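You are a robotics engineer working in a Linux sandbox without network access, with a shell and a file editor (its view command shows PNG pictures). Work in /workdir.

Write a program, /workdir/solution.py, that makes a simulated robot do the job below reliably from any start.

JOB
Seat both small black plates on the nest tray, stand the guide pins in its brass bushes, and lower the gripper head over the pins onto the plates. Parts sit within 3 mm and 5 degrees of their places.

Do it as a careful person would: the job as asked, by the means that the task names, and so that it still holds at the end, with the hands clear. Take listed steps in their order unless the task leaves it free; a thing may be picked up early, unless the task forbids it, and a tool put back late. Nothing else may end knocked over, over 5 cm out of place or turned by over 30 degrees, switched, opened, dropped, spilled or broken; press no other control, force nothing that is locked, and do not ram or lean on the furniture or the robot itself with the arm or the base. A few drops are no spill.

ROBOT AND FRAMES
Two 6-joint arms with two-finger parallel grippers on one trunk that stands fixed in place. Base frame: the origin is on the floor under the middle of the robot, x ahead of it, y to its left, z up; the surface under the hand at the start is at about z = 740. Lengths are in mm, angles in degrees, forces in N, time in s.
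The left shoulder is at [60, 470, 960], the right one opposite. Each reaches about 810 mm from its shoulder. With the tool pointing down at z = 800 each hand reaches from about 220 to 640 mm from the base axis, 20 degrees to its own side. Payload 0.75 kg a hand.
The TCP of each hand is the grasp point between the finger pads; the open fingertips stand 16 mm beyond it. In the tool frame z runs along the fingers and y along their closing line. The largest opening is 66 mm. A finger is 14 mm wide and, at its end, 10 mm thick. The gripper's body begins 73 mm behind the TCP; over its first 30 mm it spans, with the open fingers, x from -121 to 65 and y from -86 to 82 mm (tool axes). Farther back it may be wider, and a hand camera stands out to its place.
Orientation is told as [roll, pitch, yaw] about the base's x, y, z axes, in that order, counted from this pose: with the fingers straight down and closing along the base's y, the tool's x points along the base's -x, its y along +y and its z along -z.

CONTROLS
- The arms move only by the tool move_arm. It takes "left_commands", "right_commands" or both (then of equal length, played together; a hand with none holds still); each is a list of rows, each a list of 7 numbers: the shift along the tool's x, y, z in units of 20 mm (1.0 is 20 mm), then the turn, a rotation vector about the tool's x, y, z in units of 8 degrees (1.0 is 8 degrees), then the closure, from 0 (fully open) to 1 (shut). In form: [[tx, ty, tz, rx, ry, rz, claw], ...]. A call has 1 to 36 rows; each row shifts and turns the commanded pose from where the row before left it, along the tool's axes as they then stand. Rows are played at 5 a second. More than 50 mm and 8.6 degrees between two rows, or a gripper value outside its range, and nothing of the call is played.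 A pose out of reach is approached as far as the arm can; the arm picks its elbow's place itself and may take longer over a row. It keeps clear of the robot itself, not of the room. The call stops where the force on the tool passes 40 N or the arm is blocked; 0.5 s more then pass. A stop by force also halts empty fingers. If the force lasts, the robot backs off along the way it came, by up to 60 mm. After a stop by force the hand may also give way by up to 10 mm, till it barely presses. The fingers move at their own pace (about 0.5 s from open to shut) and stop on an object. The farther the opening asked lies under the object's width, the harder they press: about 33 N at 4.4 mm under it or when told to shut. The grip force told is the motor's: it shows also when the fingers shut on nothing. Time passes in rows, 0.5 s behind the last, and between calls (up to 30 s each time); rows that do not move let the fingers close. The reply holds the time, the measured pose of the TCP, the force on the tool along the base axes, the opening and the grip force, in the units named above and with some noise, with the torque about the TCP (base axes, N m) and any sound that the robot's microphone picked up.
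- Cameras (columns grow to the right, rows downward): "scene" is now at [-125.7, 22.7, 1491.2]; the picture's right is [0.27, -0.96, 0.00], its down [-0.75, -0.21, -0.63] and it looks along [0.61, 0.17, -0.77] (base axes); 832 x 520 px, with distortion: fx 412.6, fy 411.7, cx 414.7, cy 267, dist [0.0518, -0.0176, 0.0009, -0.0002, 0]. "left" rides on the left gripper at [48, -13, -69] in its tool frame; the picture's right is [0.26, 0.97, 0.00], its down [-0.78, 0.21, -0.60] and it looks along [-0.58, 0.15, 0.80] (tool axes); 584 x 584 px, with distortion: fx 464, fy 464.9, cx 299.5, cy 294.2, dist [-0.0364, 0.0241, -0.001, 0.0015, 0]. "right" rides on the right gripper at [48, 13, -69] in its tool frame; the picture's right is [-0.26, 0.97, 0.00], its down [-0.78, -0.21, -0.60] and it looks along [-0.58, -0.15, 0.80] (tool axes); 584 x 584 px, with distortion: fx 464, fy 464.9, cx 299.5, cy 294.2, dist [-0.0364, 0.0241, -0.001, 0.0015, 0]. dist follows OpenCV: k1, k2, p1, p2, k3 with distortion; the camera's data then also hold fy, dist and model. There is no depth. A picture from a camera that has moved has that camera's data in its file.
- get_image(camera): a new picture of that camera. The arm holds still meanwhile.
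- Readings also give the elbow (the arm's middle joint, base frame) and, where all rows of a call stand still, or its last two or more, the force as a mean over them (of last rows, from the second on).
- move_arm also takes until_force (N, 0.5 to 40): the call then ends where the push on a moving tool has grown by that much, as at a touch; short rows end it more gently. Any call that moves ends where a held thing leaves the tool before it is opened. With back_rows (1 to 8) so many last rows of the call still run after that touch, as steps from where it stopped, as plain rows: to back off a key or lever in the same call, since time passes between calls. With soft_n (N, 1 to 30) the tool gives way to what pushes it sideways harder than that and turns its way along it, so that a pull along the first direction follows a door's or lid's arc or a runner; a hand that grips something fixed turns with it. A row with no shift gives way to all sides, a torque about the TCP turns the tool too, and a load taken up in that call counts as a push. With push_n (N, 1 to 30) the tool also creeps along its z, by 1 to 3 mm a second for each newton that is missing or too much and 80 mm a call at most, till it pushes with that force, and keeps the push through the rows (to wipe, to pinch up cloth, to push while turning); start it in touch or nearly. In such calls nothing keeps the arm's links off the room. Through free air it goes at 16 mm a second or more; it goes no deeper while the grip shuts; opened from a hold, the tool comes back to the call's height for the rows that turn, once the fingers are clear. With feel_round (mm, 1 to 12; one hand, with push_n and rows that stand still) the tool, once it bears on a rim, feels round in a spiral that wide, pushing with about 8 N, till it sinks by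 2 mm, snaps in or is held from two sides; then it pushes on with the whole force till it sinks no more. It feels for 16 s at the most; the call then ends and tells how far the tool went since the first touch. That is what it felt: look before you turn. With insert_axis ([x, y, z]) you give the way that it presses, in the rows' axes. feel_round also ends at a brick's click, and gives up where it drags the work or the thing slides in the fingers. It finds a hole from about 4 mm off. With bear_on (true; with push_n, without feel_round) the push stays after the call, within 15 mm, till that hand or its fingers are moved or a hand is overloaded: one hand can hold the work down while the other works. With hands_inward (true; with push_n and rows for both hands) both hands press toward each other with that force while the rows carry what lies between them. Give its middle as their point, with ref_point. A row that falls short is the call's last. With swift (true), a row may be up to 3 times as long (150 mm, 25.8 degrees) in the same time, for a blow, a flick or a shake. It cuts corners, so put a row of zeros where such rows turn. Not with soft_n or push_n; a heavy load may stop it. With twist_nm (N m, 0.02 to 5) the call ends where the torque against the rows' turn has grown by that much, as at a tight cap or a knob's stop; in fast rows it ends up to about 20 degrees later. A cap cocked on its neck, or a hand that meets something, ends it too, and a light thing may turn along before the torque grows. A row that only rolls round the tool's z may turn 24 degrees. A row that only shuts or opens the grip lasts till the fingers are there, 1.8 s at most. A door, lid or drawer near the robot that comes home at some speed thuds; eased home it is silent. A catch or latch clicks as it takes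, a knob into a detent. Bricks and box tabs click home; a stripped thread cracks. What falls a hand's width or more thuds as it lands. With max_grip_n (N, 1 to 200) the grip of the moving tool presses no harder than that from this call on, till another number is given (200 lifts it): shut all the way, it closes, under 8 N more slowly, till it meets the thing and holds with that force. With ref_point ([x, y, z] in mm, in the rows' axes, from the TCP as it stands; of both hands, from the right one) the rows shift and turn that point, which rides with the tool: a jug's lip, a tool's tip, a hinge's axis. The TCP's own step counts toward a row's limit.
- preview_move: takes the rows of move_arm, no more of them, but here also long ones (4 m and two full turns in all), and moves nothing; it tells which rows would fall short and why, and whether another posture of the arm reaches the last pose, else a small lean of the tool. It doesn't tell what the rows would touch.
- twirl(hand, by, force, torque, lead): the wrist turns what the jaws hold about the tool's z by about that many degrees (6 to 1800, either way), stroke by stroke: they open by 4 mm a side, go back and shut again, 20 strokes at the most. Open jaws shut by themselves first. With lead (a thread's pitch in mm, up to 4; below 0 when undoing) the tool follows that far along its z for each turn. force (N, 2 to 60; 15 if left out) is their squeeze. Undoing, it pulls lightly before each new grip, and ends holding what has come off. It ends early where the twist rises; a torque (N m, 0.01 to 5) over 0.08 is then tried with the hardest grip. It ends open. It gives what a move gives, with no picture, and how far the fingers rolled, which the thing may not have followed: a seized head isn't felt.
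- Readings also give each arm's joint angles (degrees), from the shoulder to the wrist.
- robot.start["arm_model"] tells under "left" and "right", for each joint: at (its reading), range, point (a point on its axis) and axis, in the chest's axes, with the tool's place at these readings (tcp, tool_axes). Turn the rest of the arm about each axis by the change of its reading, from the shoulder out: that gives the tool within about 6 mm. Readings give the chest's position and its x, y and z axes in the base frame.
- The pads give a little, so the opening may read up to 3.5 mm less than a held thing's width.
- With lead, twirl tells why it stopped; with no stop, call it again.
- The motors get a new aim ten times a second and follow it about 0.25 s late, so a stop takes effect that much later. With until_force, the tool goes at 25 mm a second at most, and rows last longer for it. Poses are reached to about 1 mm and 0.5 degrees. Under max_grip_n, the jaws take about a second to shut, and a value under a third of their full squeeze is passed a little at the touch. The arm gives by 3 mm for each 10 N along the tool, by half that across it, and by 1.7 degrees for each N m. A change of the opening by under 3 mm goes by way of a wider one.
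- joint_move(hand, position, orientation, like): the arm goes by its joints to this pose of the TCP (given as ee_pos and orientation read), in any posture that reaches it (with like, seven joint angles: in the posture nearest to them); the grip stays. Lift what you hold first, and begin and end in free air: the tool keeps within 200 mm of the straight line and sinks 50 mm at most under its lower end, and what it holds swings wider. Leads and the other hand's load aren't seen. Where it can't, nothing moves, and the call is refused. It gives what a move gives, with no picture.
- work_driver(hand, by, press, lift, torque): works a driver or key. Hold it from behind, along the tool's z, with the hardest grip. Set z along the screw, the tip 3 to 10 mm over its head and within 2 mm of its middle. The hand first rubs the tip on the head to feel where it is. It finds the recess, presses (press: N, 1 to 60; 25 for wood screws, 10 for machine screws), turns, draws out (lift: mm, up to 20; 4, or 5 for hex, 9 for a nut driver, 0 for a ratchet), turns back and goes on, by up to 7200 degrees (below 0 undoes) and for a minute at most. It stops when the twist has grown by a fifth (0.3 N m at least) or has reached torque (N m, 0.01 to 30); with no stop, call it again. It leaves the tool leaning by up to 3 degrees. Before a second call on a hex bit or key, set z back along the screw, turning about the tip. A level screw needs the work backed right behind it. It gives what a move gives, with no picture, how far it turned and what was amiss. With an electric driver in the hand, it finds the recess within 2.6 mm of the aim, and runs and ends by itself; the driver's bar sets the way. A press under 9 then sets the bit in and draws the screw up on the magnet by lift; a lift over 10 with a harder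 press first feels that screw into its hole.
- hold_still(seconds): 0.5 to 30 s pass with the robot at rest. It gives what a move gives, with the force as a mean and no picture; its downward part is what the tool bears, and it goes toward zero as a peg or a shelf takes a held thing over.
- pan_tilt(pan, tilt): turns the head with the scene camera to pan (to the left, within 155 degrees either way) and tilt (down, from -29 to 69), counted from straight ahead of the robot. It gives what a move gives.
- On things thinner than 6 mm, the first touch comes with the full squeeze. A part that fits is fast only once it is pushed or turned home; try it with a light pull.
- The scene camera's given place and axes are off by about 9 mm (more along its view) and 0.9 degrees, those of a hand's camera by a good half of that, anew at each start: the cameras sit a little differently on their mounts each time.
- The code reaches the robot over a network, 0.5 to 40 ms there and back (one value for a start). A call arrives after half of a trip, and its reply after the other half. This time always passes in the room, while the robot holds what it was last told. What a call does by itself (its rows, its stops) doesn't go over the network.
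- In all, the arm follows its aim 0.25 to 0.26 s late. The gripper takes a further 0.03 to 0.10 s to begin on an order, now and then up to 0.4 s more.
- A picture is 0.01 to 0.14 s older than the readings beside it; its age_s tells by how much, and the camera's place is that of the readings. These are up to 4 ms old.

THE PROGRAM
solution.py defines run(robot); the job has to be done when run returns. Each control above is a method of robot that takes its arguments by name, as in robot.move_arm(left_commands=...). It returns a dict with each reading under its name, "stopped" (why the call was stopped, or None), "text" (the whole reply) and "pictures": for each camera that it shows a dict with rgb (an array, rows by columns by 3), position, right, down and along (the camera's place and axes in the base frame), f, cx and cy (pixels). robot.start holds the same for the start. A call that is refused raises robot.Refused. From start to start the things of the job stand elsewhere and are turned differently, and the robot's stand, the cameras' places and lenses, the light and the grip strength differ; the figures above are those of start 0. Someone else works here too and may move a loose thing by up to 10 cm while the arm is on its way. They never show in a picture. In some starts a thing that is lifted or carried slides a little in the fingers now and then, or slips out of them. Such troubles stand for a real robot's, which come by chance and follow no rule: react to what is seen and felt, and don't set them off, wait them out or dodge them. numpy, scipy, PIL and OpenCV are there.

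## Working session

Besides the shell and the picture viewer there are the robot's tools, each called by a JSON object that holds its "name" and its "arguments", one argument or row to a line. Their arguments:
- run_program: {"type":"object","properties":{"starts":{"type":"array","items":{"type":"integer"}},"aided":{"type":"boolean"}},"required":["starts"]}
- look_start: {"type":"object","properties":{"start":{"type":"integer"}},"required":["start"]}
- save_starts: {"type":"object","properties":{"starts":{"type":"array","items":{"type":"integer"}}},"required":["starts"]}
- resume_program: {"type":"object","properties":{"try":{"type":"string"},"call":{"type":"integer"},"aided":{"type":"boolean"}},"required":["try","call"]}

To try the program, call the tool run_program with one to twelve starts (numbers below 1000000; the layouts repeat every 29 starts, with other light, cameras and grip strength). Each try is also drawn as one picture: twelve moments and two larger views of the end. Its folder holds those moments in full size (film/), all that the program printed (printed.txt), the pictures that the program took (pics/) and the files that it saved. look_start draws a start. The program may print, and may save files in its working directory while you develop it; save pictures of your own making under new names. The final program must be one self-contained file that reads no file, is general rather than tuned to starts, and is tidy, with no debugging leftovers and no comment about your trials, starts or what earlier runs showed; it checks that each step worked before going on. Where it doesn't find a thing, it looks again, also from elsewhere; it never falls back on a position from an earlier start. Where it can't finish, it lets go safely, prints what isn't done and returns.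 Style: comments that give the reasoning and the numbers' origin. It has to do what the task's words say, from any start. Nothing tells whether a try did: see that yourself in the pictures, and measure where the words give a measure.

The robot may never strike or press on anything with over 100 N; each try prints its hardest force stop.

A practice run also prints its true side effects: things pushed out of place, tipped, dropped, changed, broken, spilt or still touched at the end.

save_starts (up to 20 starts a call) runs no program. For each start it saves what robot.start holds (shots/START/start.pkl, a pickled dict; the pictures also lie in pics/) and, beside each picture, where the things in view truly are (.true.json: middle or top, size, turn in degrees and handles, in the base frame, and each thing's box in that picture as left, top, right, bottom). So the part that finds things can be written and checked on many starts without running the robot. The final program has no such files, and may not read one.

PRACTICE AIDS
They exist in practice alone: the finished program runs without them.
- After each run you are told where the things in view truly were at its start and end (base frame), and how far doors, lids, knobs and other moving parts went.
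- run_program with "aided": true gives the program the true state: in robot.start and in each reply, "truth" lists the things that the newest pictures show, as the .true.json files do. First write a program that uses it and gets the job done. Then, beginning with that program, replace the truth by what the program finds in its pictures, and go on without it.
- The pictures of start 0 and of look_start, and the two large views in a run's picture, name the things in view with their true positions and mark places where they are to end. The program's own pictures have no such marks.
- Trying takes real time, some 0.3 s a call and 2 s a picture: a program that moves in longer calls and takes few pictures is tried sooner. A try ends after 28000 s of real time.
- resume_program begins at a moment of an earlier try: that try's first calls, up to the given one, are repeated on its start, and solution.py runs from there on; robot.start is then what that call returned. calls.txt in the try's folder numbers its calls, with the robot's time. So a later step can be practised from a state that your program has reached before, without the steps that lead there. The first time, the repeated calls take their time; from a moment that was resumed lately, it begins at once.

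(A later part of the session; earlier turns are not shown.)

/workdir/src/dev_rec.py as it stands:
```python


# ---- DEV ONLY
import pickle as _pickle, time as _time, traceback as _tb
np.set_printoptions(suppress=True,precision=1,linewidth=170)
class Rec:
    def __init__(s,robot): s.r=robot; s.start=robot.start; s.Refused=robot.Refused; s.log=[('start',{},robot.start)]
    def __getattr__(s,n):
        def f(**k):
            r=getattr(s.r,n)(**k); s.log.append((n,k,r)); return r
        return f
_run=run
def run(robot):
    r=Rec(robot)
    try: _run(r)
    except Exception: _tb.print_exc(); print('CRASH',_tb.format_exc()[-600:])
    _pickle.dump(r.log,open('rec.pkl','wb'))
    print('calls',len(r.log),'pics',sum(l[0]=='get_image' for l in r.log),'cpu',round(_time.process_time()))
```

```bash
cd /workdir; ls; wc -l src/*; cat build.sh
```

```text
T5.pkl
T5b.pkl
__pycache__
ba.pkl
base.py
build.sh
cal8.pkl
crop.py
dev.py
exp_band.py
exp_close.py
exp_data.py
exp_fine.py
exp_hand.py
exp_noise.py
exp_survey.py
fitshape.py
grid.py
kin.py
lib.py
mont.py
pics
pv.py
runs
shots
show.py
sight.pkl
solution.py
src
start0
t1.py
t10.py
t11.py
t12.py
t13.py
t14.py
t15.py
t16.py
t17.py
t18.py
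t19.py
t2.py
t20.py
t21.py
t22.py
t23.py
t24.py
t25.py
t26.py
t27.py
t28.py
t29.py
t3.py
t30.py
t31.py
t32.py
t4.py
t5.py
t6.py
t7.py
t8.py
t9.py
truth.pkl
v
vis0.py
   88 src/10_geom.py
  133 src/12_shapes.py
   36 src/14_things.py
  233 src/16_vision.py
   40 src/17_find.py
   47 src/18_hand.py
   63 src/19_linkage.py
  127 src/20_arm.py
   85 src/30_room.py
  136 src/35_plan.py
  174 src/40_cell.py
   18 src/dev_rec.py
 1180 total
#!/bin/bash
# build.sh [extra files]  -> solution.py with dev tail
cat src/[0-9]*.py "$@" src/dev_rec.py > solution.py
```

```bash
cd /workdir; cat src/10_geom.py src/12_shapes.py src/14_things.py
```

```text
import copy
import itertools

import cv2
import numpy as np
from scipy.optimize import least_squares
from scipy.spatial import ConvexHull
from scipy.spatial.transform import Rotation

TABLE = 740.0  # height of the bench top, from the task
UP = np.array([0.0, 0.0, 1.0])


class GiveUp(Exception):
    """A step can't be finished."""


# ---------------------------------------------------------------- poses (4x4, mm and degrees)

def unit(v):
    return v / (np.linalg.norm(v, axis=-1, keepdims=True) + 1e-12)


def pose(rotation=np.eye(3), place=(0, 0, 0)):
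    T = np.eye(4)
    T[:3, :3], T[:3, 3] = rotation, place
    return T


def shift(x, y=0.0, z=0.0):
    return pose(place=x if np.ndim(x) else (x, y, z))


def turn(x, y=0.0, z=0.0):
    """The pose of a rotation vector."""
    return pose(cv2.Rodrigues(np.radians(np.array(x if np.ndim(x) else (x, y, z), float)))[0])


def nudge(x):
    """The pose of six numbers: a shift and a rotation vector."""
    T = turn(x[3:6])
    T[:3, 3] = x[:3]
    return T


def numbers(T):
    """The inverse of nudge."""
    return np.r_[T[:3, 3], np.degrees(Rotation.from_matrix(T[:3, :3]).as_rotvec())]


def inverse(T):
    return pose(T[:3, :3].T, -T[:3, :3].T @ T[:3, 3])


def carry(T, points):
    return np.asarray(points, float) @ T[:3, :3].T + T[:3, 3]


def angle(a, b):
    return float(np.degrees(np.arccos(np.clip(unit(a) @ unit(b), -1, 1))))


def heading(v):
    return float(np.degrees(np.arctan2(v[1], v[0])))


def gap(A, B):
    """Distance and angle between two poses."""
    d = numbers(inverse(A) @ B)
    return np.linalg.norm(d[:3]), np.linalg.norm(d[3:])


def aimed(T, axis):
    """T turned the shortest way, about its origin, so that its z runs along axis."""
    return pose(turn(unit(np.cross(T[:3, 2], axis)) * angle(T[:3, 2], axis))[:3, :3] @ T[:3, :3], T[:3, 3])


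def tool_axes(azimuth, lean=0.0, roll=0.0):
    """Fingers down, then leaning toward azimuth; the hand camera is on the trailing side."""
    return turn(0, 0, azimuth) @ turn(0, -lean, 0) @ turn(roll, 0, 0) @ turn(0, 180, 0)


def about_z(a):
    return np.array([[np.cos(a), -np.sin(a), 0], [np.sin(a), np.cos(a), 0], [0, 0, 1]])


def about_y(a):
    return np.array([[np.cos(a), 0, np.sin(a)], [0, 1, 0], [-np.sin(a), 0, np.cos(a)]])


# ---------------------------------------------------------------- shapes

class Solid:
    """A convex body. Its planes tell what lies inside it and what it hides."""
    rims = ()

    def __init__(self, corners):
        self.corners = np.array(corners, float)
        self.planes = np.unique(ConvexHull(self.corners).equations.round(5), axis=0)

    def uprights(self, eye):
        return np.zeros((0, 3))

    def hides(self, eye, points, margin):
        """Whether the body, grown by margin, stands between the eye and each point."""
        at_eye = self.planes[:, :3] @ eye + self.planes[:, 3] - margin
        rate = (points - eye) @ self.planes[:, :3].T + 1e-9
        crossing = -at_eye / rate
        enters = np.where(rate < 0, crossing, 0).max(1)
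        return enters < np.where(rate > 0, crossing, 1).min(1, initial=1)


def outline(length, width, radius, spacing):
    """Points round a rectangle with rounded corners, and the direction of the line at each."""
    points, tangents = [], []
    for quarter in range(4):
        a, b = np.array((length, width)[::-1 if quarter % 2 else 1]) / 2
        count = int(np.ceil(2 * (b - radius) / spacing))
        side = [(a, ((i + 0.5) / count * 2 - 1) * (b - radius), np.pi / 2) for i in range(count)]
        count = max(int(np.ceil(radius * np.pi / 2 / spacing)), 3) if radius else 0
        arc = [(a - radius * (1 - np.cos(w)), b - radius * (1 - np.sin(w)), w + np.pi / 2)
               for w in (np.arange(count) + 0.5) / max(count, 1) * np.pi / 2]
        R = about_z(quarter * np.pi / 2)
        points += [R @ (x, y, 0) for x, y, _ in side + arc]
        tangents += [R @ (np.cos(w), np.sin(w), 0) for _, _, w in side + arc]
    return np.array(points), np.array(tangents)


class Prism(Solid):
    """An upright box, rounded box or cylinder. rims says which of its bottom and top edges show."""

    def __init__(self, length, width, radius, bottom, top, x=0.0, y=0.0, rims="bottom top", spacing=5.0):
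        self.radius = radius
        self.axes = np.array([(x + sx * (length / 2 - radius), y + sy * (width / 2 - radius), 0)
                              for sx, sy in ((1, 1), (-1, 1), (-1, -1), (1, -1))])
        arcs = [(axis, np.radians(90 * i + w)) for i, axis in enumerate(self.axes) for w in (0, 30, 60, 90)]
        super().__init__(np.unique([axis + (radius * np.cos(w), radius * np.sin(w), z)
                                    for axis, w in arcs for z in (bottom, top)], axis=0))
        points, tangents = outline(length, width, radius, spacing)
        self.rims = [(points + (x, y, z), tangents) for name, z in (("bottom", bottom), ("top", top)) if name in rims]
        count = int((top - bottom) / spacing + 0.3)
        self.heights = bottom + (np.arange(count) + 0.5) / max(count, 1) * (top - bottom)

    def uprights(self, eye):
        """Points on the upright edges: sharp corners, or where the line of sight grazes round ones."""
        feet = list(self.axes) if not self.radius else []
        for quarter, axis in enumerate(self.axes if self.radius else []):
            away = (eye - axis)[:2]
            spread = np.degrees(np.arccos(min(self.radius / (np.linalg.norm(away) + 1e-6), 1)))
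            for w in (heading(away) + spread, heading(away) - spread):
                if w % 360 // 90 == quarter:
                    feet.append(axis + about_z(np.radians(w)) @ (self.radius, 0, 0))
        return np.array([foot + UP * z for foot in feet for z in self.heights]).reshape(-1, 3)


def cylinder(diameter, bottom, top, x=0.0, y=0.0, **options):
    return Prism(diameter, diameter, diameter / 2, bottom, top, x, y, **options)


def mark(length, width, radius, z, x=0.0, y=0.0):
    """A level outline on a surface: a bore's mouth, a change of colour or a drawn line."""
    points, tangents = outline(length, width, radius, 5.0)
    return points + (x, y, z), tangents


def segment(a, b, count):
    a, b = np.array(a, float), np.array(b, float)
    return np.linspace(a, b, count + 2)[1:-1], np.tile(unit(b - a), (count, 1))


def lattice(low, high, spacing):
    """Points that fill a box."""
    steps = [np.linspace(a, b, int(np.ceil(abs(b - a) / spacing)) + 1) for a, b in zip(low, high)]
    return np.array(list(itertools.product(*steps)))


class Shape:
    """A thing as prisms, with further edges (marks) and thin dark lines on it."""

    def __init__(self, name, solids, marks=(), lines=()):
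        self.name, self.solids = name, solids
        curves = [rim for solid in solids for rim in solid.rims] + list(marks) + list(lines)
        self.points, self.tangents = (np.vstack(part) for part in zip(*curves))
        self.is_line = np.arange(len(self.points)) >= len(self.points) - sum(len(p) for p, _ in lines)
        self.corners = np.vstack([solid.corners for solid in solids])
        self.middle = (self.corners.min(0) + self.corners.max(0)) / 2
        self.cloud = np.vstack([lattice(solid.corners.min(0), solid.corners.max(0), 9) for solid in solids])

    def distance(self, points):
        """About how far the nearest of these points is from the shape."""
        return min((points @ solid.planes[:, :3].T + solid.planes[:, 3]).max(1).min() for solid in self.solids)

    def hides(self, eye, points, margin):
        return np.any([solid.hides(eye, points, margin) for solid in self.solids], axis=0)

    def edges(self, eye):
        """The edge points that can be seen from eye, their directions, and which are on lines."""
        uprights = np.vstack([solid.uprights(eye) for solid in self.solids])
        points = np.vstack([self.points, uprights])
        tangents = np.vstack([self.tangents, np.tile(UP, (len(uprights), 1))])
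        seen = ~self.hides(eye, points, -0.25)
        return points[seen], tangents[seen], np.r_[self.is_line, np.zeros(len(uprights), bool)][seen]


class Thing:
    """A shape at a pose."""

    def __init__(self, shape, T, score=0.0):
        self.shape, self.pose, self.score = shape, T, score

    @property
    def middle(self):
        return carry(self.pose, self.shape.middle)

    @property
    def corners(self):
        return carry(self.pose, self.shape.corners)

    def hides(self, eye, points, margin):
        back = inverse(self.pose)
        return self.shape.hides(carry(back, eye), carry(back, points), margin)


# The things of the job, measured in pictures from several sides. Each stands on its z = 0.
NEST_Y, BUSH_Y, BUSH_TOP = 32.0, 84.0, 34.0
TRAY = Shape(
    "tray",
    [Prism(114.5, 199.2, 0, 0, 13.5, rims="top", spacing=8)]
    + [Prism(89, 43.5, 5, 13.5, 28, y=y, rims="", spacing=99) for y in (-NEST_Y, NEST_Y)]
    + [Prism(85, 38.8, 4, 28, 31.3, y=y, rims="top") for y in (-NEST_Y, NEST_Y)]
    + [cylinder(20.2, 13.5, BUSH_TOP, y=y, rims="top", spacing=3) for y in (-BUSH_Y, BUSH_Y)],
    marks=[mark(5.8, 5.8, 2.9, 31.3, y=y) for y in (-NEST_Y, NEST_Y)]
    + [mark(13.6, 13.6, 6.8, BUSH_TOP, y=y) for y in (-BUSH_Y, BUSH_Y)],
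    lines=[mark(75, 29, 3.5, 31.3, y=y) for y in (-NEST_Y, NEST_Y)])

# Black glass with a bright bevel. The sides mirror what is round them, so their foot doesn't show.
PLATE = Shape("plate", [Prism(92.3, 46.2, 6, 0, 6.8, rims="top", spacing=4),
                        Prism(89.8, 43.6, 4.8, 6.8, 8, rims="top", spacing=4)])
PIN_LENGTH, PIN_FLOOR, PIN_X = 94.0, 5.0, 25.0  # and where a pin's foot stands in the block
PIN = Shape("pin", [cylinder(11.8, 1.5, PIN_LENGTH - 1.5, rims="", spacing=3)],
            marks=[mark(9.2, 9.2, 4.6, z) for z in (0, PIN_LENGTH)])
BLOCK = Shape("pin block", [Prism(100, 40, 0, 0, 25)])
# A beam with a bush at each end, two cups bolted under it, and a block with a knob on top.
BEAM_Z, GRIP_Z = 34.0, 61.0  # the beam's underside, and the block's middle
HEAD = Shape(
    "head",
    [Prism(196, 29.8, 0, BEAM_Z, 41.7, spacing=6), Prism(43.8, 39.8, 0, 41.7, 79.8), cylinder(33.7, 79.8, 90.8, rims="top")]
    + [cylinder(21, 41.7, 53.6, x, rims="top", spacing=3) for x in (-BUSH_Y, BUSH_Y)]
    + [cylinder(21.6, 0, 2.5, x, rims="bottom", spacing=3) for x in (-NEST_Y, NEST_Y)]
    + [cylinder(12, 2.5, 47, x, rims="", spacing=99) for x in (-NEST_Y, NEST_Y)]
    + [cylinder(6, 47, 53, x, rims="", spacing=99) for x in (-NEST_Y, NEST_Y)],
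    marks=[mark(14.7, 14.7, 7.35, 53.6, x) for x in (-BUSH_Y, BUSH_Y)]
    + [mark(15.7, 15.7, 7.85, BEAM_Z, x) for x in (-BUSH_Y, BUSH_Y)])
# Other loose things on the bench, which the hands have to miss.
STAND = Shape("stand", [Prism(140, 48, 0, 0, 5, rims="top")] + [Prism(16, 40, 0, 5, 42, x, rims="top") for x in (-58, 58)])
REST = Shape("rest", [Prism(150, 75, 0, 0, 4, rims="top")] + [Prism(150, 7.6, 0, 4, 16, y=y, rims="top") for y in (-28, 28)])
CASE = Shape("case", [Prism(98, 52, 0, 0, 16)])
```

```bash
cd /workdir; cat src/16_vision.py src/17_find.py src/18_hand.py
```

```text
# ---------------------------------------------------------------- pictures

class View:
    """A picture with the lens's distortion taken out, and the pose of its camera."""

    def __init__(self, shot, camera):
        self.focal, self.centre = np.array([shot["f"], shot["fy"]]), np.array([shot["cx"], shot["cy"]])
        K = np.array([[shot["f"], 0, shot["cx"]], [0, shot["fy"], shot["cy"]], [0, 0, 1]])
        self.size = np.array(shot["rgb"].shape[1::-1])
        maps = cv2.initUndistortRectifyMap(K, np.array(shot["dist"], float), None, K, self.size, cv2.CV_32FC1)
        self.rgb = cv2.remap(shot["rgb"], *maps, cv2.INTER_CUBIC, borderMode=cv2.BORDER_REPLICATE)
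        self.smooth = cv2.GaussianBlur(self.rgb.astype("f4"), (0, 0), 0.7)
        self.camera = camera
        self.uncover()

    def at(self, camera):
        view = copy.copy(self)
        view.camera = camera
        return view

    def uncover(self):
        self.clear = np.zeros(self.size[::-1], "u1")  # where the picture isn't covered by a hand
        self.clear[4:-4, 4:-4] = 1

    def cover(self, corners, margin=7):
        """Blank out a convex body, given by its corners in the camera's frame."""
        near = 4.0
        front, back = corners[corners[:, 2] >= near], corners[corners[:, 2] < near]
        cuts = [a + (b - a) * (a[2] - near) / (a[2] - b[2]) for a in front for b in back]
        if len(front):
            hull = cv2.convexHull(self.project(np.array([*front, *cuts]), np.eye(4)).round().astype("i4"))
            cv2.fillConvexPoly(self.clear, hull, 0)
            cv2.polylines(self.clear, [hull], True, 0, 2 * margin)

    def project(self, points, to_camera=None):
        p = carry(inverse(self.camera) if to_camera is None else to_camera, points)
        return p[..., :2] / np.maximum(p[..., 2:], 1) * self.focal + self.centre

    def rays(self, pixels):
        flat = (np.asarray(pixels, float) - self.centre) / self.focal
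        return np.concatenate([flat, np.ones_like(flat[..., :1])], -1) @ self.camera[:3, :3].T

    def shows(self, pixels):
        u, v = np.moveaxis(np.clip(pixels.round(), 0, self.size - 1).astype(int), -1, 0)
        return self.clear[v, u] > 0

    def colours(self, pixels):
        return cv2.remap(self.smooth, np.atleast_3d(pixels).astype("f4"), None, cv2.INTER_LINEAR)

    def seek(self, pixels, normals, is_line, reach):
        """The clearest edges (or dark lines) along each pixel's normal: how far off, and how clear (0 to 1)."""
        steps = np.arange(-reach - 2.5, reach + 2.6, 0.5)
        track = pixels[:, None] + normals[:, None] * steps[:, None]
        along = (normals[:, ::-1] * (-1, 1))[:, None]
        profile = sum(self.colours(track + k * along) for k in (-1, 0, 1)) / 3
        grey = profile.mean(2)
        contrast = np.linalg.norm(profile[:, 5:-3] - profile[:, 3:-5], axis=2)
        groove = np.minimum(grey[:, 8:], grey[:, :-8]) / 2 + (grey[:, 8:] + grey[:, :-8]) / 4 - grey[:, 4:-4]
        strength = np.where(is_line[:, None], groove, contrast)
        before, at, after = strength[:, :-2], strength[:, 1:-1], strength[:, 2:]
        peaks = np.where((at >= before) & (at > after) & (at > FAINTEST_EDGE), at, 0)
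        offsets = steps[5:-5] + (before - after) / np.minimum(before - 2 * at + after, -1e-6) / 4
        best = np.arange(len(pixels))[:, None], np.argsort(-peaks)[:, :4]
        return np.clip(offsets[best], -reach, reach), peaks[best] / (peaks[best] + 2 * FAINTEST_EDGE)

    def match(self, shape, to_camera, reach, others=()):
        """A shape's edge points in sight, their pixels and normals, and the edges seen near each."""
        points, tangents, is_line = shape.edges(inverse(to_camera)[:3, 3])
        pixels = self.project(points, to_camera)
        seen = self.shows(pixels)
        for other in others:
            seen &= ~other.hides(self.camera[:3, 3], carry(self.camera @ to_camera, points), 0.0)
        points, pixels = points[seen], pixels[seen]
        normals = unit(self.project(points + 0.1 * tangents[seen], to_camera) - pixels)[:, ::-1] * (1, -1)
        edges = self.seek(pixels, normals, is_line[seen], reach) if seen.any() else np.zeros((2, 0, 4))
        return points, pixels, normals, *edges


FAINTEST_EDGE = 4.0  # grey levels over a pixel; the cameras' grain stays under this once smoothed


def fit(shape, views, placed, spread, reaches, others=()):
    """Pull a shape's edges onto those in the views. Returns the best numbers x and their covariance.

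    placed(x) gives the shape's pose in each camera, and x is expected to be zero within spread.
    Edges are sought within each of the reaches (pixels) in turn. A bevel or a shadow puts a
    second edge beside the right one, so each round climbs from many starts and keeps the best.
    """
    x, prior = np.zeros(len(spread)), np.diag(1 / np.array(spread, float) ** 2)
    starts = np.random.default_rng(0).normal(size=(24, len(x))) * np.linspace(0, 1.5, 24)[:, None] ** 0.5
    for reach in reaches:
        poses, parts = [placed(x + 1e-3 * e) for e in np.eye(len(x))], []
        for i, (view, T) in enumerate(zip(views, placed(x))):
            points, pixels, normals, offsets, clear = view.match(shape, T, reach, others)
            moved = np.array([view.project(points, p[i]) for p in poses]) - pixels
            parts.append([a[clear[:, 0] > 0] for a in ((moved * normals).sum(2).T / 1e-3, offsets, clear)])
        J, offsets, clear = (np.vstack(part).astype("f4") for part in zip(*parts))
        width, worth = max(reach / 5, 0.6), 0.2  # neighbouring points err alike: five are worth one
        scatter = np.linalg.inv(J.T @ J * len(x) / (len(J) + 1) / (0.4 * reach) ** 2 + prior)
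        steps = starts @ np.linalg.cholesky(scatter).T
        climb = np.linalg.inv(0.7 * worth * J.T @ J / width ** 2 + prior)
        for _ in range(12):
            misses = (offsets.T[:, None] - steps.astype("f4") @ J.T) / np.float32(width)
            likely = clear.T[:, None] * np.exp(-0.5 * np.minimum(misses ** 2, 40))
            total = likely.sum(0) + np.float32(0.15)  # a point may also have no edge of its own
            merit = worth * np.log(total).sum(1) - 0.5 * (x + steps) ** 2 @ prior.diagonal()
            steps = steps + (worth / width * ((likely * misses).sum(0) / total) @ J - (x + steps) @ prior) @ climb
        x = x + steps[merit.argmax()]
    weight = 1 - 0.15 / total[merit.argmax()]
    return x, np.linalg.inv(J.T @ (J * weight[:, None]) + prior)


def agreement(thing, views, others=()):
    """The share of a thing's edge points in sight that lie on an edge in the views, and their number."""
    hits = []
    for view in views:
        offsets, clear = view.match(thing.shape, inverse(view.camera) @ thing.pose, 2.0, others)[3:]
        hits += list(((np.abs(offsets) < 1) & (clear > 0)).any(1))
    return sum(hits) / (len(hits) + 5), len(hits)


def refine(thing, views, reaches=(10, 5, 2.5), spread=(8, 8, 8, 8, 8, 8), others=()):
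    """The thing at the pose near its own that fits the views best.

    Of several views each may be aimed a little off, as the joint readings are rounded.
    """
    pivot, slack = shift(thing.middle), [0.15, 0.15] * len(views) if len(views) > 1 else []

    def moved(x):
        return pivot @ nudge(x) @ inverse(pivot) @ thing.pose

    def cameras(x):
        return [view.camera @ turn(*x[6 + 2 * i:8 + 2 * i], 0) if slack else view.camera for i, view in enumerate(views)]

    x, covariance = fit(thing.shape, views, lambda x: [inverse(camera) @ moved(x) for camera in cameras(x)],
                        [*spread, *slack], reaches, others)
    found = Thing(thing.shape, moved(x))
    found.score, found.support = agreement(found, [view.at(camera) for view, camera in zip(views, cameras(x))], others)
    found.doubt = np.sqrt(np.diag(covariance))[:6]
    return found


class EdgeMap:
    """A grid over the bench: how well the views agree on a level edge, by direction, height and place.

    An edge in a picture may lie at any height along its line of sight, but only at its true
    height does it fall into the same cell from all sides.
    """
    CELL = np.array([3.0, 3.0, 4.0])
    DIRECTIONS = 16

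    def __init__(self, views, low, high):
        self.low = np.array(low, float)
        self.count = np.ceil((high - self.low) / self.CELL).astype(int) + 1
        nx, ny, nz = self.count
        centres = self.low + self.CELL * np.moveaxis(np.mgrid[:nx:2, :ny:2, :nz], 0, -1)
        total, seen = np.zeros((self.DIRECTIONS, nx, ny, nz), "f4"), np.full((nx, ny, nz), 0.8, "f4")
        for view in views:
            total += self.edges(view)
            seen += view.shows(view.project(centres)).repeat(2, 0).repeat(2, 1)[:nx, :ny]
        # Print and clutter have edges in all directions; taking off the mean keeps them from fitting anything.
        total = (total - total.mean(0)) / seen
        self.grid = np.ascontiguousarray(np.moveaxis(100 * total, 3, 1)).astype("i2")

    def edges(self, view):
        dx, dy = (cv2.Sobel(view.smooth, cv2.CV_32F, *order) for order in ((1, 0), (0, 1)))
        thin = cv2.Canny(dx.astype("i2"), dy.astype("i2"), 4 * FAINTEST_EDGE, 8 * FAINTEST_EDGE, L2gradient=True)
        v, u = np.nonzero(thin * view.clear)
        colour = (dx[v, u] ** 2 + dy[v, u] ** 2).argmax(1)
        pixels, tangents = np.c_[u, v], unit(np.c_[-dy[v, u, colour], dx[v, u, colour]])
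        rays = view.rays(pixels)
        direction = self.direction(np.cross(np.cross(rays, view.rays(pixels + tangents)), UP))
        eye, heights = view.camera[:3, 3], self.low[2] + self.CELL[2] * np.arange(self.count[2])
        length = (heights[:, None] - eye[2]) / np.minimum(rays[:, 2], -1e-3)
        cells = np.round((eye + length[..., None] * rays - self.low) / self.CELL).astype(int)
        inside = ((cells >= 0) & (cells < self.count)).all(2) & (length > 0)
        hits = np.zeros((self.DIRECTIONS, *self.count), "u1")
        hits[(np.broadcast_to(direction, inside.shape)[inside], *cells[inside].T)] = 100
        flat = hits.reshape(-1, *self.count[1:])
        hits = np.maximum(flat, cv2.dilate(flat, np.ones((3, 3))) // 10 * 7).reshape(hits.shape)
        hits = np.maximum(hits, np.maximum(np.roll(hits, 1, 0), np.roll(hits, -1, 0)) // 10 * 7)
        return hits * np.float32(0.01)

    def direction(self, tangents):
        half_turns = np.arctan2(tangents[:, 1], tangents[:, 0]) / np.pi
        return np.round(half_turns * self.DIRECTIONS).astype(int) % self.DIRECTIONS

    def erase(self, thing):
        """Take out the edges of a thing that is known."""
        for solid in thing.shape.solids:
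            cells = np.round((carry(thing.pose, solid.corners) - self.low) / self.CELL).astype("i4")
            inside = cv2.fillConvexPoly(np.zeros(self.count[:2], "u1"), cv2.convexHull(cells[:, 1::-1].copy()), 1)
            self.grid[:, max(cells[:, 2].min() - 3, 0):cells[:, 2].max() + 1, cv2.dilate(inside, None) > 0] = 0

    def search(self, shape, rests, count, yaws=(0, 360), apart=12.0):
        """The likeliest poses of a shape, best first. rests are its poses but for x, y and yaw.

        Its edges count in four groups, one for each side, and all have to fit: else any long
        line, such as a mat's border, would pass for half a thing.
        """
        size = np.linalg.norm(shape.corners - shape.middle, axis=1).max()
        pad, (nx, ny, nz) = int(size / self.CELL[0]) + 2, self.count
        grid = np.pad(self.grid, ((0, 0), (0, 0), (pad, pad), (pad, pad)))
        best, which, tried = np.zeros((nx, ny), "f4"), np.zeros((nx, ny), int), []
        for rest in rests:
            rest = shift(-carry(rest, shape.middle) * (1, 1, 0)) @ rest
            points, tangents, _ = shape.edges(carry(inverse(rest), (0, 0, 3000)))
            points, tangents = carry(rest, points), tangents @ rest[:3, :3].T
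            sides = np.where(np.abs(tangents[:, 0]) > 0.7, points[:, 1] > 0, 2 + (points[:, 0] > 0))
            groups = [np.flatnonzero((sides == side) & (np.abs(tangents[:, 2]) < 0.5)) for side in range(4)]
            groups = [group[::len(group) // 22 + 1] for group in groups]
            for yaw in np.arange(*yaws, np.degrees(1.6 * self.CELL[0] / size)):
                T, product = turn(0, 0, yaw), np.ones((nx, ny), "f4")
                cells = np.round((carry(T, points) - UP * self.low[2]) / self.CELL).astype(int) + (pad, pad, 0)
                directions = self.direction(tangents @ T[:3, :3].T)
                for group in groups:
                    total = np.zeros((nx, ny), "i2")
                    for (x, y, z), d in zip(cells[group].tolist(), directions[group].tolist()):
                        if 0 <= z < nz:
                            total += grid[d, z, x:x + nx, y:y + ny]
                    product *= np.maximum(total * np.float32(0.01 / len(group)), 0) + 0.03
                which[product > best] = len(tried)
                np.maximum(best, product, out=best)
                tried.append(T @ rest)
        found = []
        for _ in range(count):
            x, y = map(int, np.unravel_index(best.argmax(), best.shape))
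            place = shift(*(self.low + self.CELL * (x, y, 0))[:2])
            found.append(Thing(shape, place @ tried[which[x, y]], best[x, y] ** 0.25))
            cv2.circle(best, (y, x), int(apart / self.CELL[0]), 0, -1)
        return found


# ---------------------------------------------------------------- finding things

def resting(shape, height, about_x=0.0, about_y=0.0):
    """A shape's pose with its middle at a height over the bench, and tilted."""
    return shift(0, 0, TABLE + height) @ turn(about_x, about_y, 0) @ shift(-shape.middle)


# How each thing may lie. A plate may be propped on a rib or a case by its end or by its side.
RESTS = {
    HEAD: [resting(HEAD, 45.4), resting(HEAD, 49, 0, 5), resting(HEAD, 53), resting(HEAD, 20, 90)],
    PLATE: [resting(PLATE, z) for z in (4, 20)] + [resting(PLATE, 12, 0, 11), resting(PLATE, 16, 0, 17),
                                                   resting(PLATE, 13, 21), resting(PLATE, 8, 8)],
    PIN: [resting(PIN, 6, 0, 90)],
    **{shape: [shift(0, 0, TABLE)] for shape in (BLOCK, CASE, REST, STAND)}}


def showing(thing, views, most=5):
    """The views that show a thing best: much of it, and from near."""
    shares = [view.shows(view.project(thing.corners)).mean() for view in views]
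    worth = [share / np.linalg.norm(view.camera[:3, 3] - thing.middle) for share, view in zip(shares, views)]
    return [views[i] for i in np.argsort(worth)[::-1] if shares[i] > 0.4][:most]


def find(shape, edges, views, others):
    """The thing of this shape that fits the views best, or None if none fits well.

    In the edge map's best guesses, real things have 0.75 to 0.98 of their edges borne out,
    and mistaken ones seldom over 0.6.
    """
    spread = (6, 6, 4, 8, 8, 6) if shape in (HEAD, PLATE, PIN) else (6, 6, 1, 0.3, 0.3, 6)
    best = Thing(shape, np.eye(4), 0.65)
    for guess in edges.search(shape, RESTS[shape], 12):
        if best.score < 0.85 and showing(guess, views):
            found = refine(guess, showing(guess, views), (8, 4, 2), spread, others)
            known = any(other.shape is shape and np.linalg.norm(other.middle - found.middle) < 15 for other in others)
            if found.score > best.score and not known:
                best = found
    return best if best.score > 0.65 else None


# ---------------------------------------------------------------- the hand, in the tool frame

OPENING = 66.0
FINGERTIP = 16.0
PAD_X = 3.5  # the middle of the fingertips lies this far toward the camera


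def finger_section(z, width, side):
    """A finger's corners at one z. It is a wedge, measured in the hand cameras' pictures."""
    back = FINGERTIP - max(z, -40.0)
    return [(x, side * (width / 2 + y), z) for x in (-1.4 - 0.36 * back, 8.4 + 0.22 * back)
            for y in (0.0, 1.9 + 0.45 * back)]


def fingers(width):
    """The two fingers, with the edges that stand out against the bench in the hand's own pictures."""
    solids, edges = [], []
    for side in (1, -1):
        solids.append(Solid([c for z in (FINGERTIP, -40, -73) for c in finger_section(z, width, side)]))
        y, z = width / 2 - 0.15, FINGERTIP - 0.4
        edges += [segment((8.4, side * y, z), (-1.4, side * y, z), 10),
                  segment((-1.4, side * y, z), (-12.2, side * (y + 3), z - 30), 25),
                  segment((8.4, side * (y + 1.9), z), (12.2, side * (y + 10.9), z - 20), 20)]
    return solids, Shape("fingers", [Solid(np.eye(4)[:, :3])], edges)


def finger_points(width):
    """Points all over both fingers, and on the lobes at their roots."""
    sections = np.array([finger_section(z, width, side) for side in (1, -1) for z in (16, 13, 10, *range(6, -73, -6))])
    lobes = [lattice((34, side * width / 2, -62), (34, side * (width / 2 + 26), -38), 13) for side in (1, -1)]
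    return np.vstack([(sections + np.roll(sections, k, 1)).reshape(-1, 3) / 2 for k in range(3)] + lobes)


# Within the spans that the task gives: the rail, the bracket on one side of it, the camera
# on the other, and the wrist behind them.
HAND_BOXES = [((-26, -86, -112), (26, 86, -73)), ((-121, -32, -150), (-26, 32, -95)),
              ((26, -28, -92), (67, 28, -58)), ((-40, -40, -235), (40, 40, -112))]
HAND_POINTS = np.vstack([lattice(low, high, 18) for low, high in HAND_BOXES])


def camera_mount(side):
    """The hand camera, as given in the task."""
    s = 1 if side == "left" else -1
    axes = [[0.256 * s, -0.7758, -0.5768], [0.9667, 0.2055 * s, 0.1527 * s], [0.0, -0.5966, 0.8025]]
    return pose(Rotation.from_matrix(axes).as_matrix(), (48, -13 * s, -69))
```

```bash
cd /workdir; cat src/19_linkage.py src/20_arm.py src/30_room.py src/dev_rec.py
```

```text
# ---------------------------------------------------------------- an arm's kinematics
# Lengths and joint ranges are those of robot.start["arm_model"].

SHOULDER = {"left": np.array([60.0, 470.0, 960.0]), "right": np.array([60.0, -470.0, 960.0])}
UPPER_ARM, FOREARM, HAND = np.array([60.0, 0.0, 300.0]), 300.0, 199.7
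# The ranges less a margin. The elbow is straight at 11 degrees and the wrist at 0: near these
# a small step of the tool takes a large one of the joints.
JOINT_MIN = np.array([-170, -100, 26, -120, 14, -170])
JOINT_MAX = np.array([170, 68, 168, 120, 122, 170])


class Linkage:
    """An arm and its camera as they truly are: as given, but for errors that differ at each start."""
    # The usual size of these errors: the shoulder's pose, the joints' zeros, the camera's mount.
    ERRORS = np.array([6, 2.5, 1.5, 0.25, 0.45, 0.01, 0.7, 0.5, 0.5, 2.5, 2.5, 2.5, 3, 3, 7, 0.4, 0.4, 0.4])

    def __init__(self, side):
        self.side = side
        # The arms mirror each other, so the joints that turn about a link count the other way on the left.
        self.sense = np.array([-1, 1, 1, -1, 1, -1]) if side == "left" else np.ones(6)
        self.given_mount = camera_mount(side)
        self.tune(np.zeros(18))

    def tune(self, errors):
        self.errors = errors
        self.base = shift(SHOULDER[self.side]) @ nudge(errors[:6])
        self.offsets = errors[6:12]
        self.mount = self.given_mount @ nudge(errors[12:])

    def links(self, q):
        """Elbow, wrist and tool pose at the true joint angles q."""
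        a = np.radians(q) * self.sense
        R = self.base[:3, :3] @ about_z(a[0]) @ about_y(a[1])
        elbow = self.base[:3, 3] + R @ UPPER_ARM
        R = R @ about_y(a[2])
        wrist = elbow + FOREARM * R[:, 2]
        R = R @ about_z(a[3]) @ about_y(a[4]) @ about_z(a[5])
        return elbow, wrist, pose(R, wrist + HAND * R[:, 2])

    def forward(self, q):
        return self.links(q)[2]

    def eye(self, reading):
        """The camera's pose at these joint readings."""
        return self.forward(reading + self.offsets) @ self.mount

    def solve(self, T, slack=0.0):
        """True joint angles, elbow up, for a tool pose; None where it is out of comfortable reach."""
        T = inverse(self.base) @ T
        w = T[:3, 3] - HAND * T[:3, 2]
        d, upper, kink = np.linalg.norm(w), np.linalg.norm(UPPER_ARM), np.arctan2(UPPER_ARM[0], UPPER_ARM[2])
        if not 50 < d < upper + FOREARM:
            return None
        waist = np.arctan2(w[1], w[0])
        shoulder = np.arccos(w[2] / d) - np.arccos((upper ** 2 + d ** 2 - FOREARM ** 2) / (2 * upper * d)) - kink
        elbow = np.pi + kink - np.arccos((upper ** 2 + FOREARM ** 2 - d ** 2) / (2 * upper * FOREARM))
        M = (about_z(waist) @ about_y(shoulder + elbow)).T @ T[:3, :3]
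        wrist = np.arctan2(M[1, 2], M[0, 2]), np.arccos(np.clip(M[2, 2], -1, 1)), np.arctan2(M[2, 1], -M[2, 0])
        q = np.degrees([waist, shoulder, elbow, *wrist]) * self.sense
        inside = (q - self.offsets >= JOINT_MIN - slack) & (q - self.offsets <= JOINT_MAX + slack)
        return q if inside.all() else None


# ---------------------------------------------------------------- moving an arm

# How far the arm's weight drags the shoulder and elbow below their aim.
SAG = np.array([0.0, 0.6, 0.35, 0.0, 0.0, 0.0])
# What a miss counts: sideways in full, height and tilt little, as things are set down by feel,
# and a degree of yaw what it makes at the head's bushes.
MISS_WEIGHTS = np.array([1.0, 1.0, 0.3, 0.6, 0.6, 1.5])


class Arm(Linkage):
    """One arm, moved in true poses."""

    def __init__(self, robot, side):
        super().__init__(side)
        self.robot, self.given = robot, Linkage(side)
        self.wound = np.zeros(6)  # how far each joint's aim is ahead of it, within the dead band
        self.claw = 0.0
        self.take(robot.start)

    def take(self, reply):
        self.reply = reply
        # The third of the seven joints is fixed. The angles are less noisy than the pose reading.
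        self.reading = np.delete(np.array(reply[self.side + "_joint angles"], float), 2)
        self.width = reply[self.side + "_gripper_width"]
        self.force = np.array(reply[self.side + "_force"], float)
        return reply

    @property
    def q(self):
        return self.reading + self.offsets

    @property
    def tool(self):
        return self.forward(self.q)

    def dead_band(self, q):
        """Half the play that friction gives each joint, from stepping the arm to and fro.

        The shoulder's grows with the load on it, and so with the hand's distance.
        """
        distance = np.linalg.norm((self.forward(q)[:3, 3] - SHOULDER[self.side])[:2])
        return np.array([0.12, 0.22 + 0.00105 * distance, 0.42, 0.1, 0.1, 0.1])

    def rest(self):
        """Wait till the joints stand still."""
        for _ in range(8):
            before = self.reading
            self.take(self.robot.hold_still(seconds=0.5))
            if np.abs(self.reading - before).max() < 0.15:
                return

    def send(self, rows, **options):
        return self.take(self.robot.move_arm(**{self.side + "_commands": rows}, **options))

    def play(self, path, rest=1, **options):
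        """Run through true joint angles. Each joint is aimed a dead band ahead, so that it follows.

        Rows count from the commanded pose, which is never told, so they are built as steps from
        where the arm is read to be. Returns False if the move was stopped.
        """
        begin = last = self.q
        aim, rows = self.given.forward(self.reading + self.wound - SAG), []
        for q in path:
            band = self.dead_band(q)
            self.wound = np.clip(self.wound + 15 * (q - last), -band, band)
            goal = self.given.forward(q - self.offsets + self.wound - SAG)
            step = numbers(inverse(aim) @ goal)
            parts = int(max(np.linalg.norm(step[:3]) / 48, np.linalg.norm(step[3:]) / 8.4)) + 1
            rows += [[*map(float, step / parts / [20, 20, 20, 8, 8, 8]), self.claw]] * parts
            last, aim = q, goal
        rows += [[0.0] * 6 + [self.claw]] * rest
        for first in range(0, len(rows), 36):
            if self.send(rows[first:first + 36], **options)["stopped"]:
                self.wound = np.zeros(6)
                return False
        if np.abs(last - begin).max() < 3:
            self.wound = np.clip(self.wound + last - self.q, -band, band)
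        return True

    def line(self, goal, step=25.0, **options):
        """Go straight to a pose, step mm a row."""
        here = self.tool
        spin = numbers(goal @ inverse(here))[3:]
        way = goal[:3, 3] - here[:3, 3]
        count = int(max(np.linalg.norm(way) / step, np.linalg.norm(spin) / 6)) + 1
        path = [self.solve(shift(here[:3, 3] + way * t) @ turn(spin * t) @ pose(here[:3, :3]), slack=8)
                for t in np.arange(1, count + 1) / count]
        if any(q is None for q in path):
            raise GiveUp("a straight move leaves the %s arm's reach" % self.side)
        return self.play(path, **options)

    def miss(self, q, goal, point):
        T = self.forward(q)
        return MISS_WEIGHTS * np.r_[carry(T, point) - carry(goal, point), numbers(T @ inverse(goal))[3:]]

    def correct(self, goal, point, **options):
        """One step toward a pose near by, for a point of the tool's frame.

        The big joints stick, so they are left alone when nearly right, and the wrist makes up for them.
        """
        q, want = self.q, self.solve(goal, slack=8)
        if want is None:
            raise GiveUp("a place lies beyond the %s arm's reach" % self.side)
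        q = np.where(np.abs(want - q) > (0.12, 0.17, 0.22, 0, 0, 0), want, q)
        q[3:] = least_squares(lambda wrist: self.miss(np.r_[q[:3], wrist], goal, point), q[3:], max_nfev=4).x
        return self.play([q], **options)

    def settle(self, goal, point=(0, 0, 0), tolerance=0.8, tries=8):
        """Take out what friction left over."""
        for _ in range(tries):
            if np.linalg.norm(self.miss(self.q, goal, point)) < tolerance or not self.correct(goal, point):
                return

    def open(self, width, **options):
        self.claw = float(np.clip(1 - width / OPENING, 0, 1))
        self.send([[0.0] * 6 + [self.claw]] * 3, **options)

    def swing(self, q, step=40.0):
        """Go to the joint angles q, all joints together, starting and ending gently."""
        begin = self.q
        poses = [self.forward(begin + (q - begin) * t) for t in np.linspace(0, 1, 9)]
        length, turned = np.sum([gap(a, b) for a, b in zip(poses, poses[1:])], axis=0)
        count = int(max(length / step, turned / 7)) + 2
        pace = np.minimum(np.minimum(np.arange(count) + 1, count - np.arange(count)), 2.0)
        return self.play([begin + (q - begin) * t for t in np.cumsum(pace) / pace.sum()], rest=2)


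# ---------------------------------------------------------------- keeping clear of things

FAR = 2000.0
# What stands round the work area, as boxes (x from, x to, y from, y to, height) from the tray's
# middle, measured in the scene picture: two signs, the wall, the valve panel and its leads.
FURNITURE = [(340, FAR, 145, FAR, 320), (328, FAR, -FAR, -440, 320), (540, FAR, -FAR, FAR, 900),
             (130, 320, 200, FAR, 65), (-FAR, 130, 188, FAR, 18)]
PLATFORM = (200.0, 95.0)  # the robot's own deck: its front edge, and its height over the bench


class Relief:
    """The height of what stands on the bench, on a grid. A hand is free while it stays above it."""
    CELL, LOW, HIGH = 2.0, np.array([0.0, -800.0]), np.array([1000.0, 800.0])

    def __init__(self, tray_place, things, least):
        self.height = np.full(self.cells(self.HIGH)[::-1], TABLE + least, "f4")
        self.grown = {}
        for x0, x1, y0, y1, height in FURNITURE:
            self.add(lattice((x0, y0, 0), (x1, y1, height), 3 * FAR) + (*tray_place[:2], TABLE))
        self.add(lattice((-FAR, -FAR, TABLE), (PLATFORM[0], FAR, TABLE + PLATFORM[1]), 3 * FAR))
        for shoulder in SHOULDER.values():
            self.add(cylinder(250, 0, 60).corners + shoulder)
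        for thing in things:
            for solid in thing.shape.solids:
                self.add(carry(thing.pose, solid.corners))

    def cells(self, points):
        return np.round((points[..., :2] - self.LOW) / self.CELL).astype("i4")

    def add(self, corners):
        """Raise the grid to the top of a convex body."""
        inside = cv2.fillConvexPoly(np.zeros(self.height.shape, "u1"), cv2.convexHull(self.cells(corners)), 1)
        rows, columns = np.nonzero(inside)
        top = corners[:, 2].max()
        if len(rows) < 5000:  # a loose thing, whose top may slope
            planes = Solid(corners).planes
            planes = planes[planes[:, 2] > 0.7]
            places = np.c_[columns, rows] * self.CELL + self.LOW
            top = ((-planes[:, 3] - places @ planes[:, :2].T) / planes[:, 2]).min(1, initial=top)
        self.height[rows, columns] = np.maximum(self.height[rows, columns], top)

    def under(self, points, margin):
        """The greatest height within margin of each point."""
        if margin not in self.grown:
            size = 2 * round(margin / self.CELL) + 1
            self.grown[margin] = cv2.dilate(self.height, cv2.getStructuringElement(cv2.MORPH_ELLIPSE, (size, size)))
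        cells = np.clip(self.cells(points), 0, np.array(self.height.shape[::-1]) - 1)
        return self.grown[margin][cells[..., 1], cells[..., 0]]

    def clearance(self, points, margin):
        return float((points[..., 2] - self.under(points, margin)).min())


def arm_points(arm, q, cloud):
    """The hand's cloud at these joint angles, and points along the underside of the forearm."""
    elbow, wrist, tool = arm.links(q)
    return np.vstack([carry(tool, cloud), np.linspace(wrist, elbow, 8)[:-2] - 40 * UP])


def route(arm, begin, end, relief, cloud):
    """Joint angles to pass on a free way from begin to end, or None.

    Raising the shoulder, and folding the elbow if need be, lifts the hand from any posture.
    The first and last stretch may be as tight as the ends are.
    """
    def room(q, margin):
        return relief.clearance(arm_points(arm, q, cloud), margin)

    def free(a, b, margin, least):
        count = int(np.abs(b - a) @ (1, 1, 1, 0.4, 0.4, 0.25)) + 2
        return all(room(q, margin) >= least for q in np.linspace(a, b, count))

    def raised(q):
        least = min(room(q, 6) - 2, 6)
        options = [q + (0, -lift, fold * lift, 0, -fold * lift / 2, 0) for lift in (0, 3, 6, 10, 15, 22, 30)
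                   for fold in ((0, 1) if lift else (0,))]
        return [o for o in options if o[2] < JOINT_MAX[2] and room(o, 16) >= 16 and free(q, o, 6, least)]

    ways = itertools.product(raised(begin), raised(end))
    for a, b in sorted(ways, key=lambda way: np.abs(way[0] - begin).sum() + np.abs(way[1] - end).sum()):
        if free(a, b, 16, 16):
            return [q for q, apart in ((a, a - begin), (b, b - end)) if apart.any()] + [end]
    return None


# ---- DEV ONLY
import pickle as _pickle, time as _time, traceback as _tb
np.set_printoptions(suppress=True,precision=1,linewidth=170)
class Rec:
    def __init__(s,robot): s.r=robot; s.start=robot.start; s.Refused=robot.Refused; s.log=[('start',{},robot.start)]
    def __getattr__(s,n):
        def f(**k):
            r=getattr(s.r,n)(**k); s.log.append((n,k,r)); return r
        return f
_run=run
def run(robot):
    r=Rec(robot)
    try: _run(r)
    except Exception: _tb.print_exc(); print('CRASH',_tb.format_exc()[-600:])
    _pickle.dump(r.log,open('rec.pkl','wb'))
    print('calls',len(r.log),'pics',sum(l[0]=='get_image' for l in r.log),'cpu',round(_time.process_time()))
```

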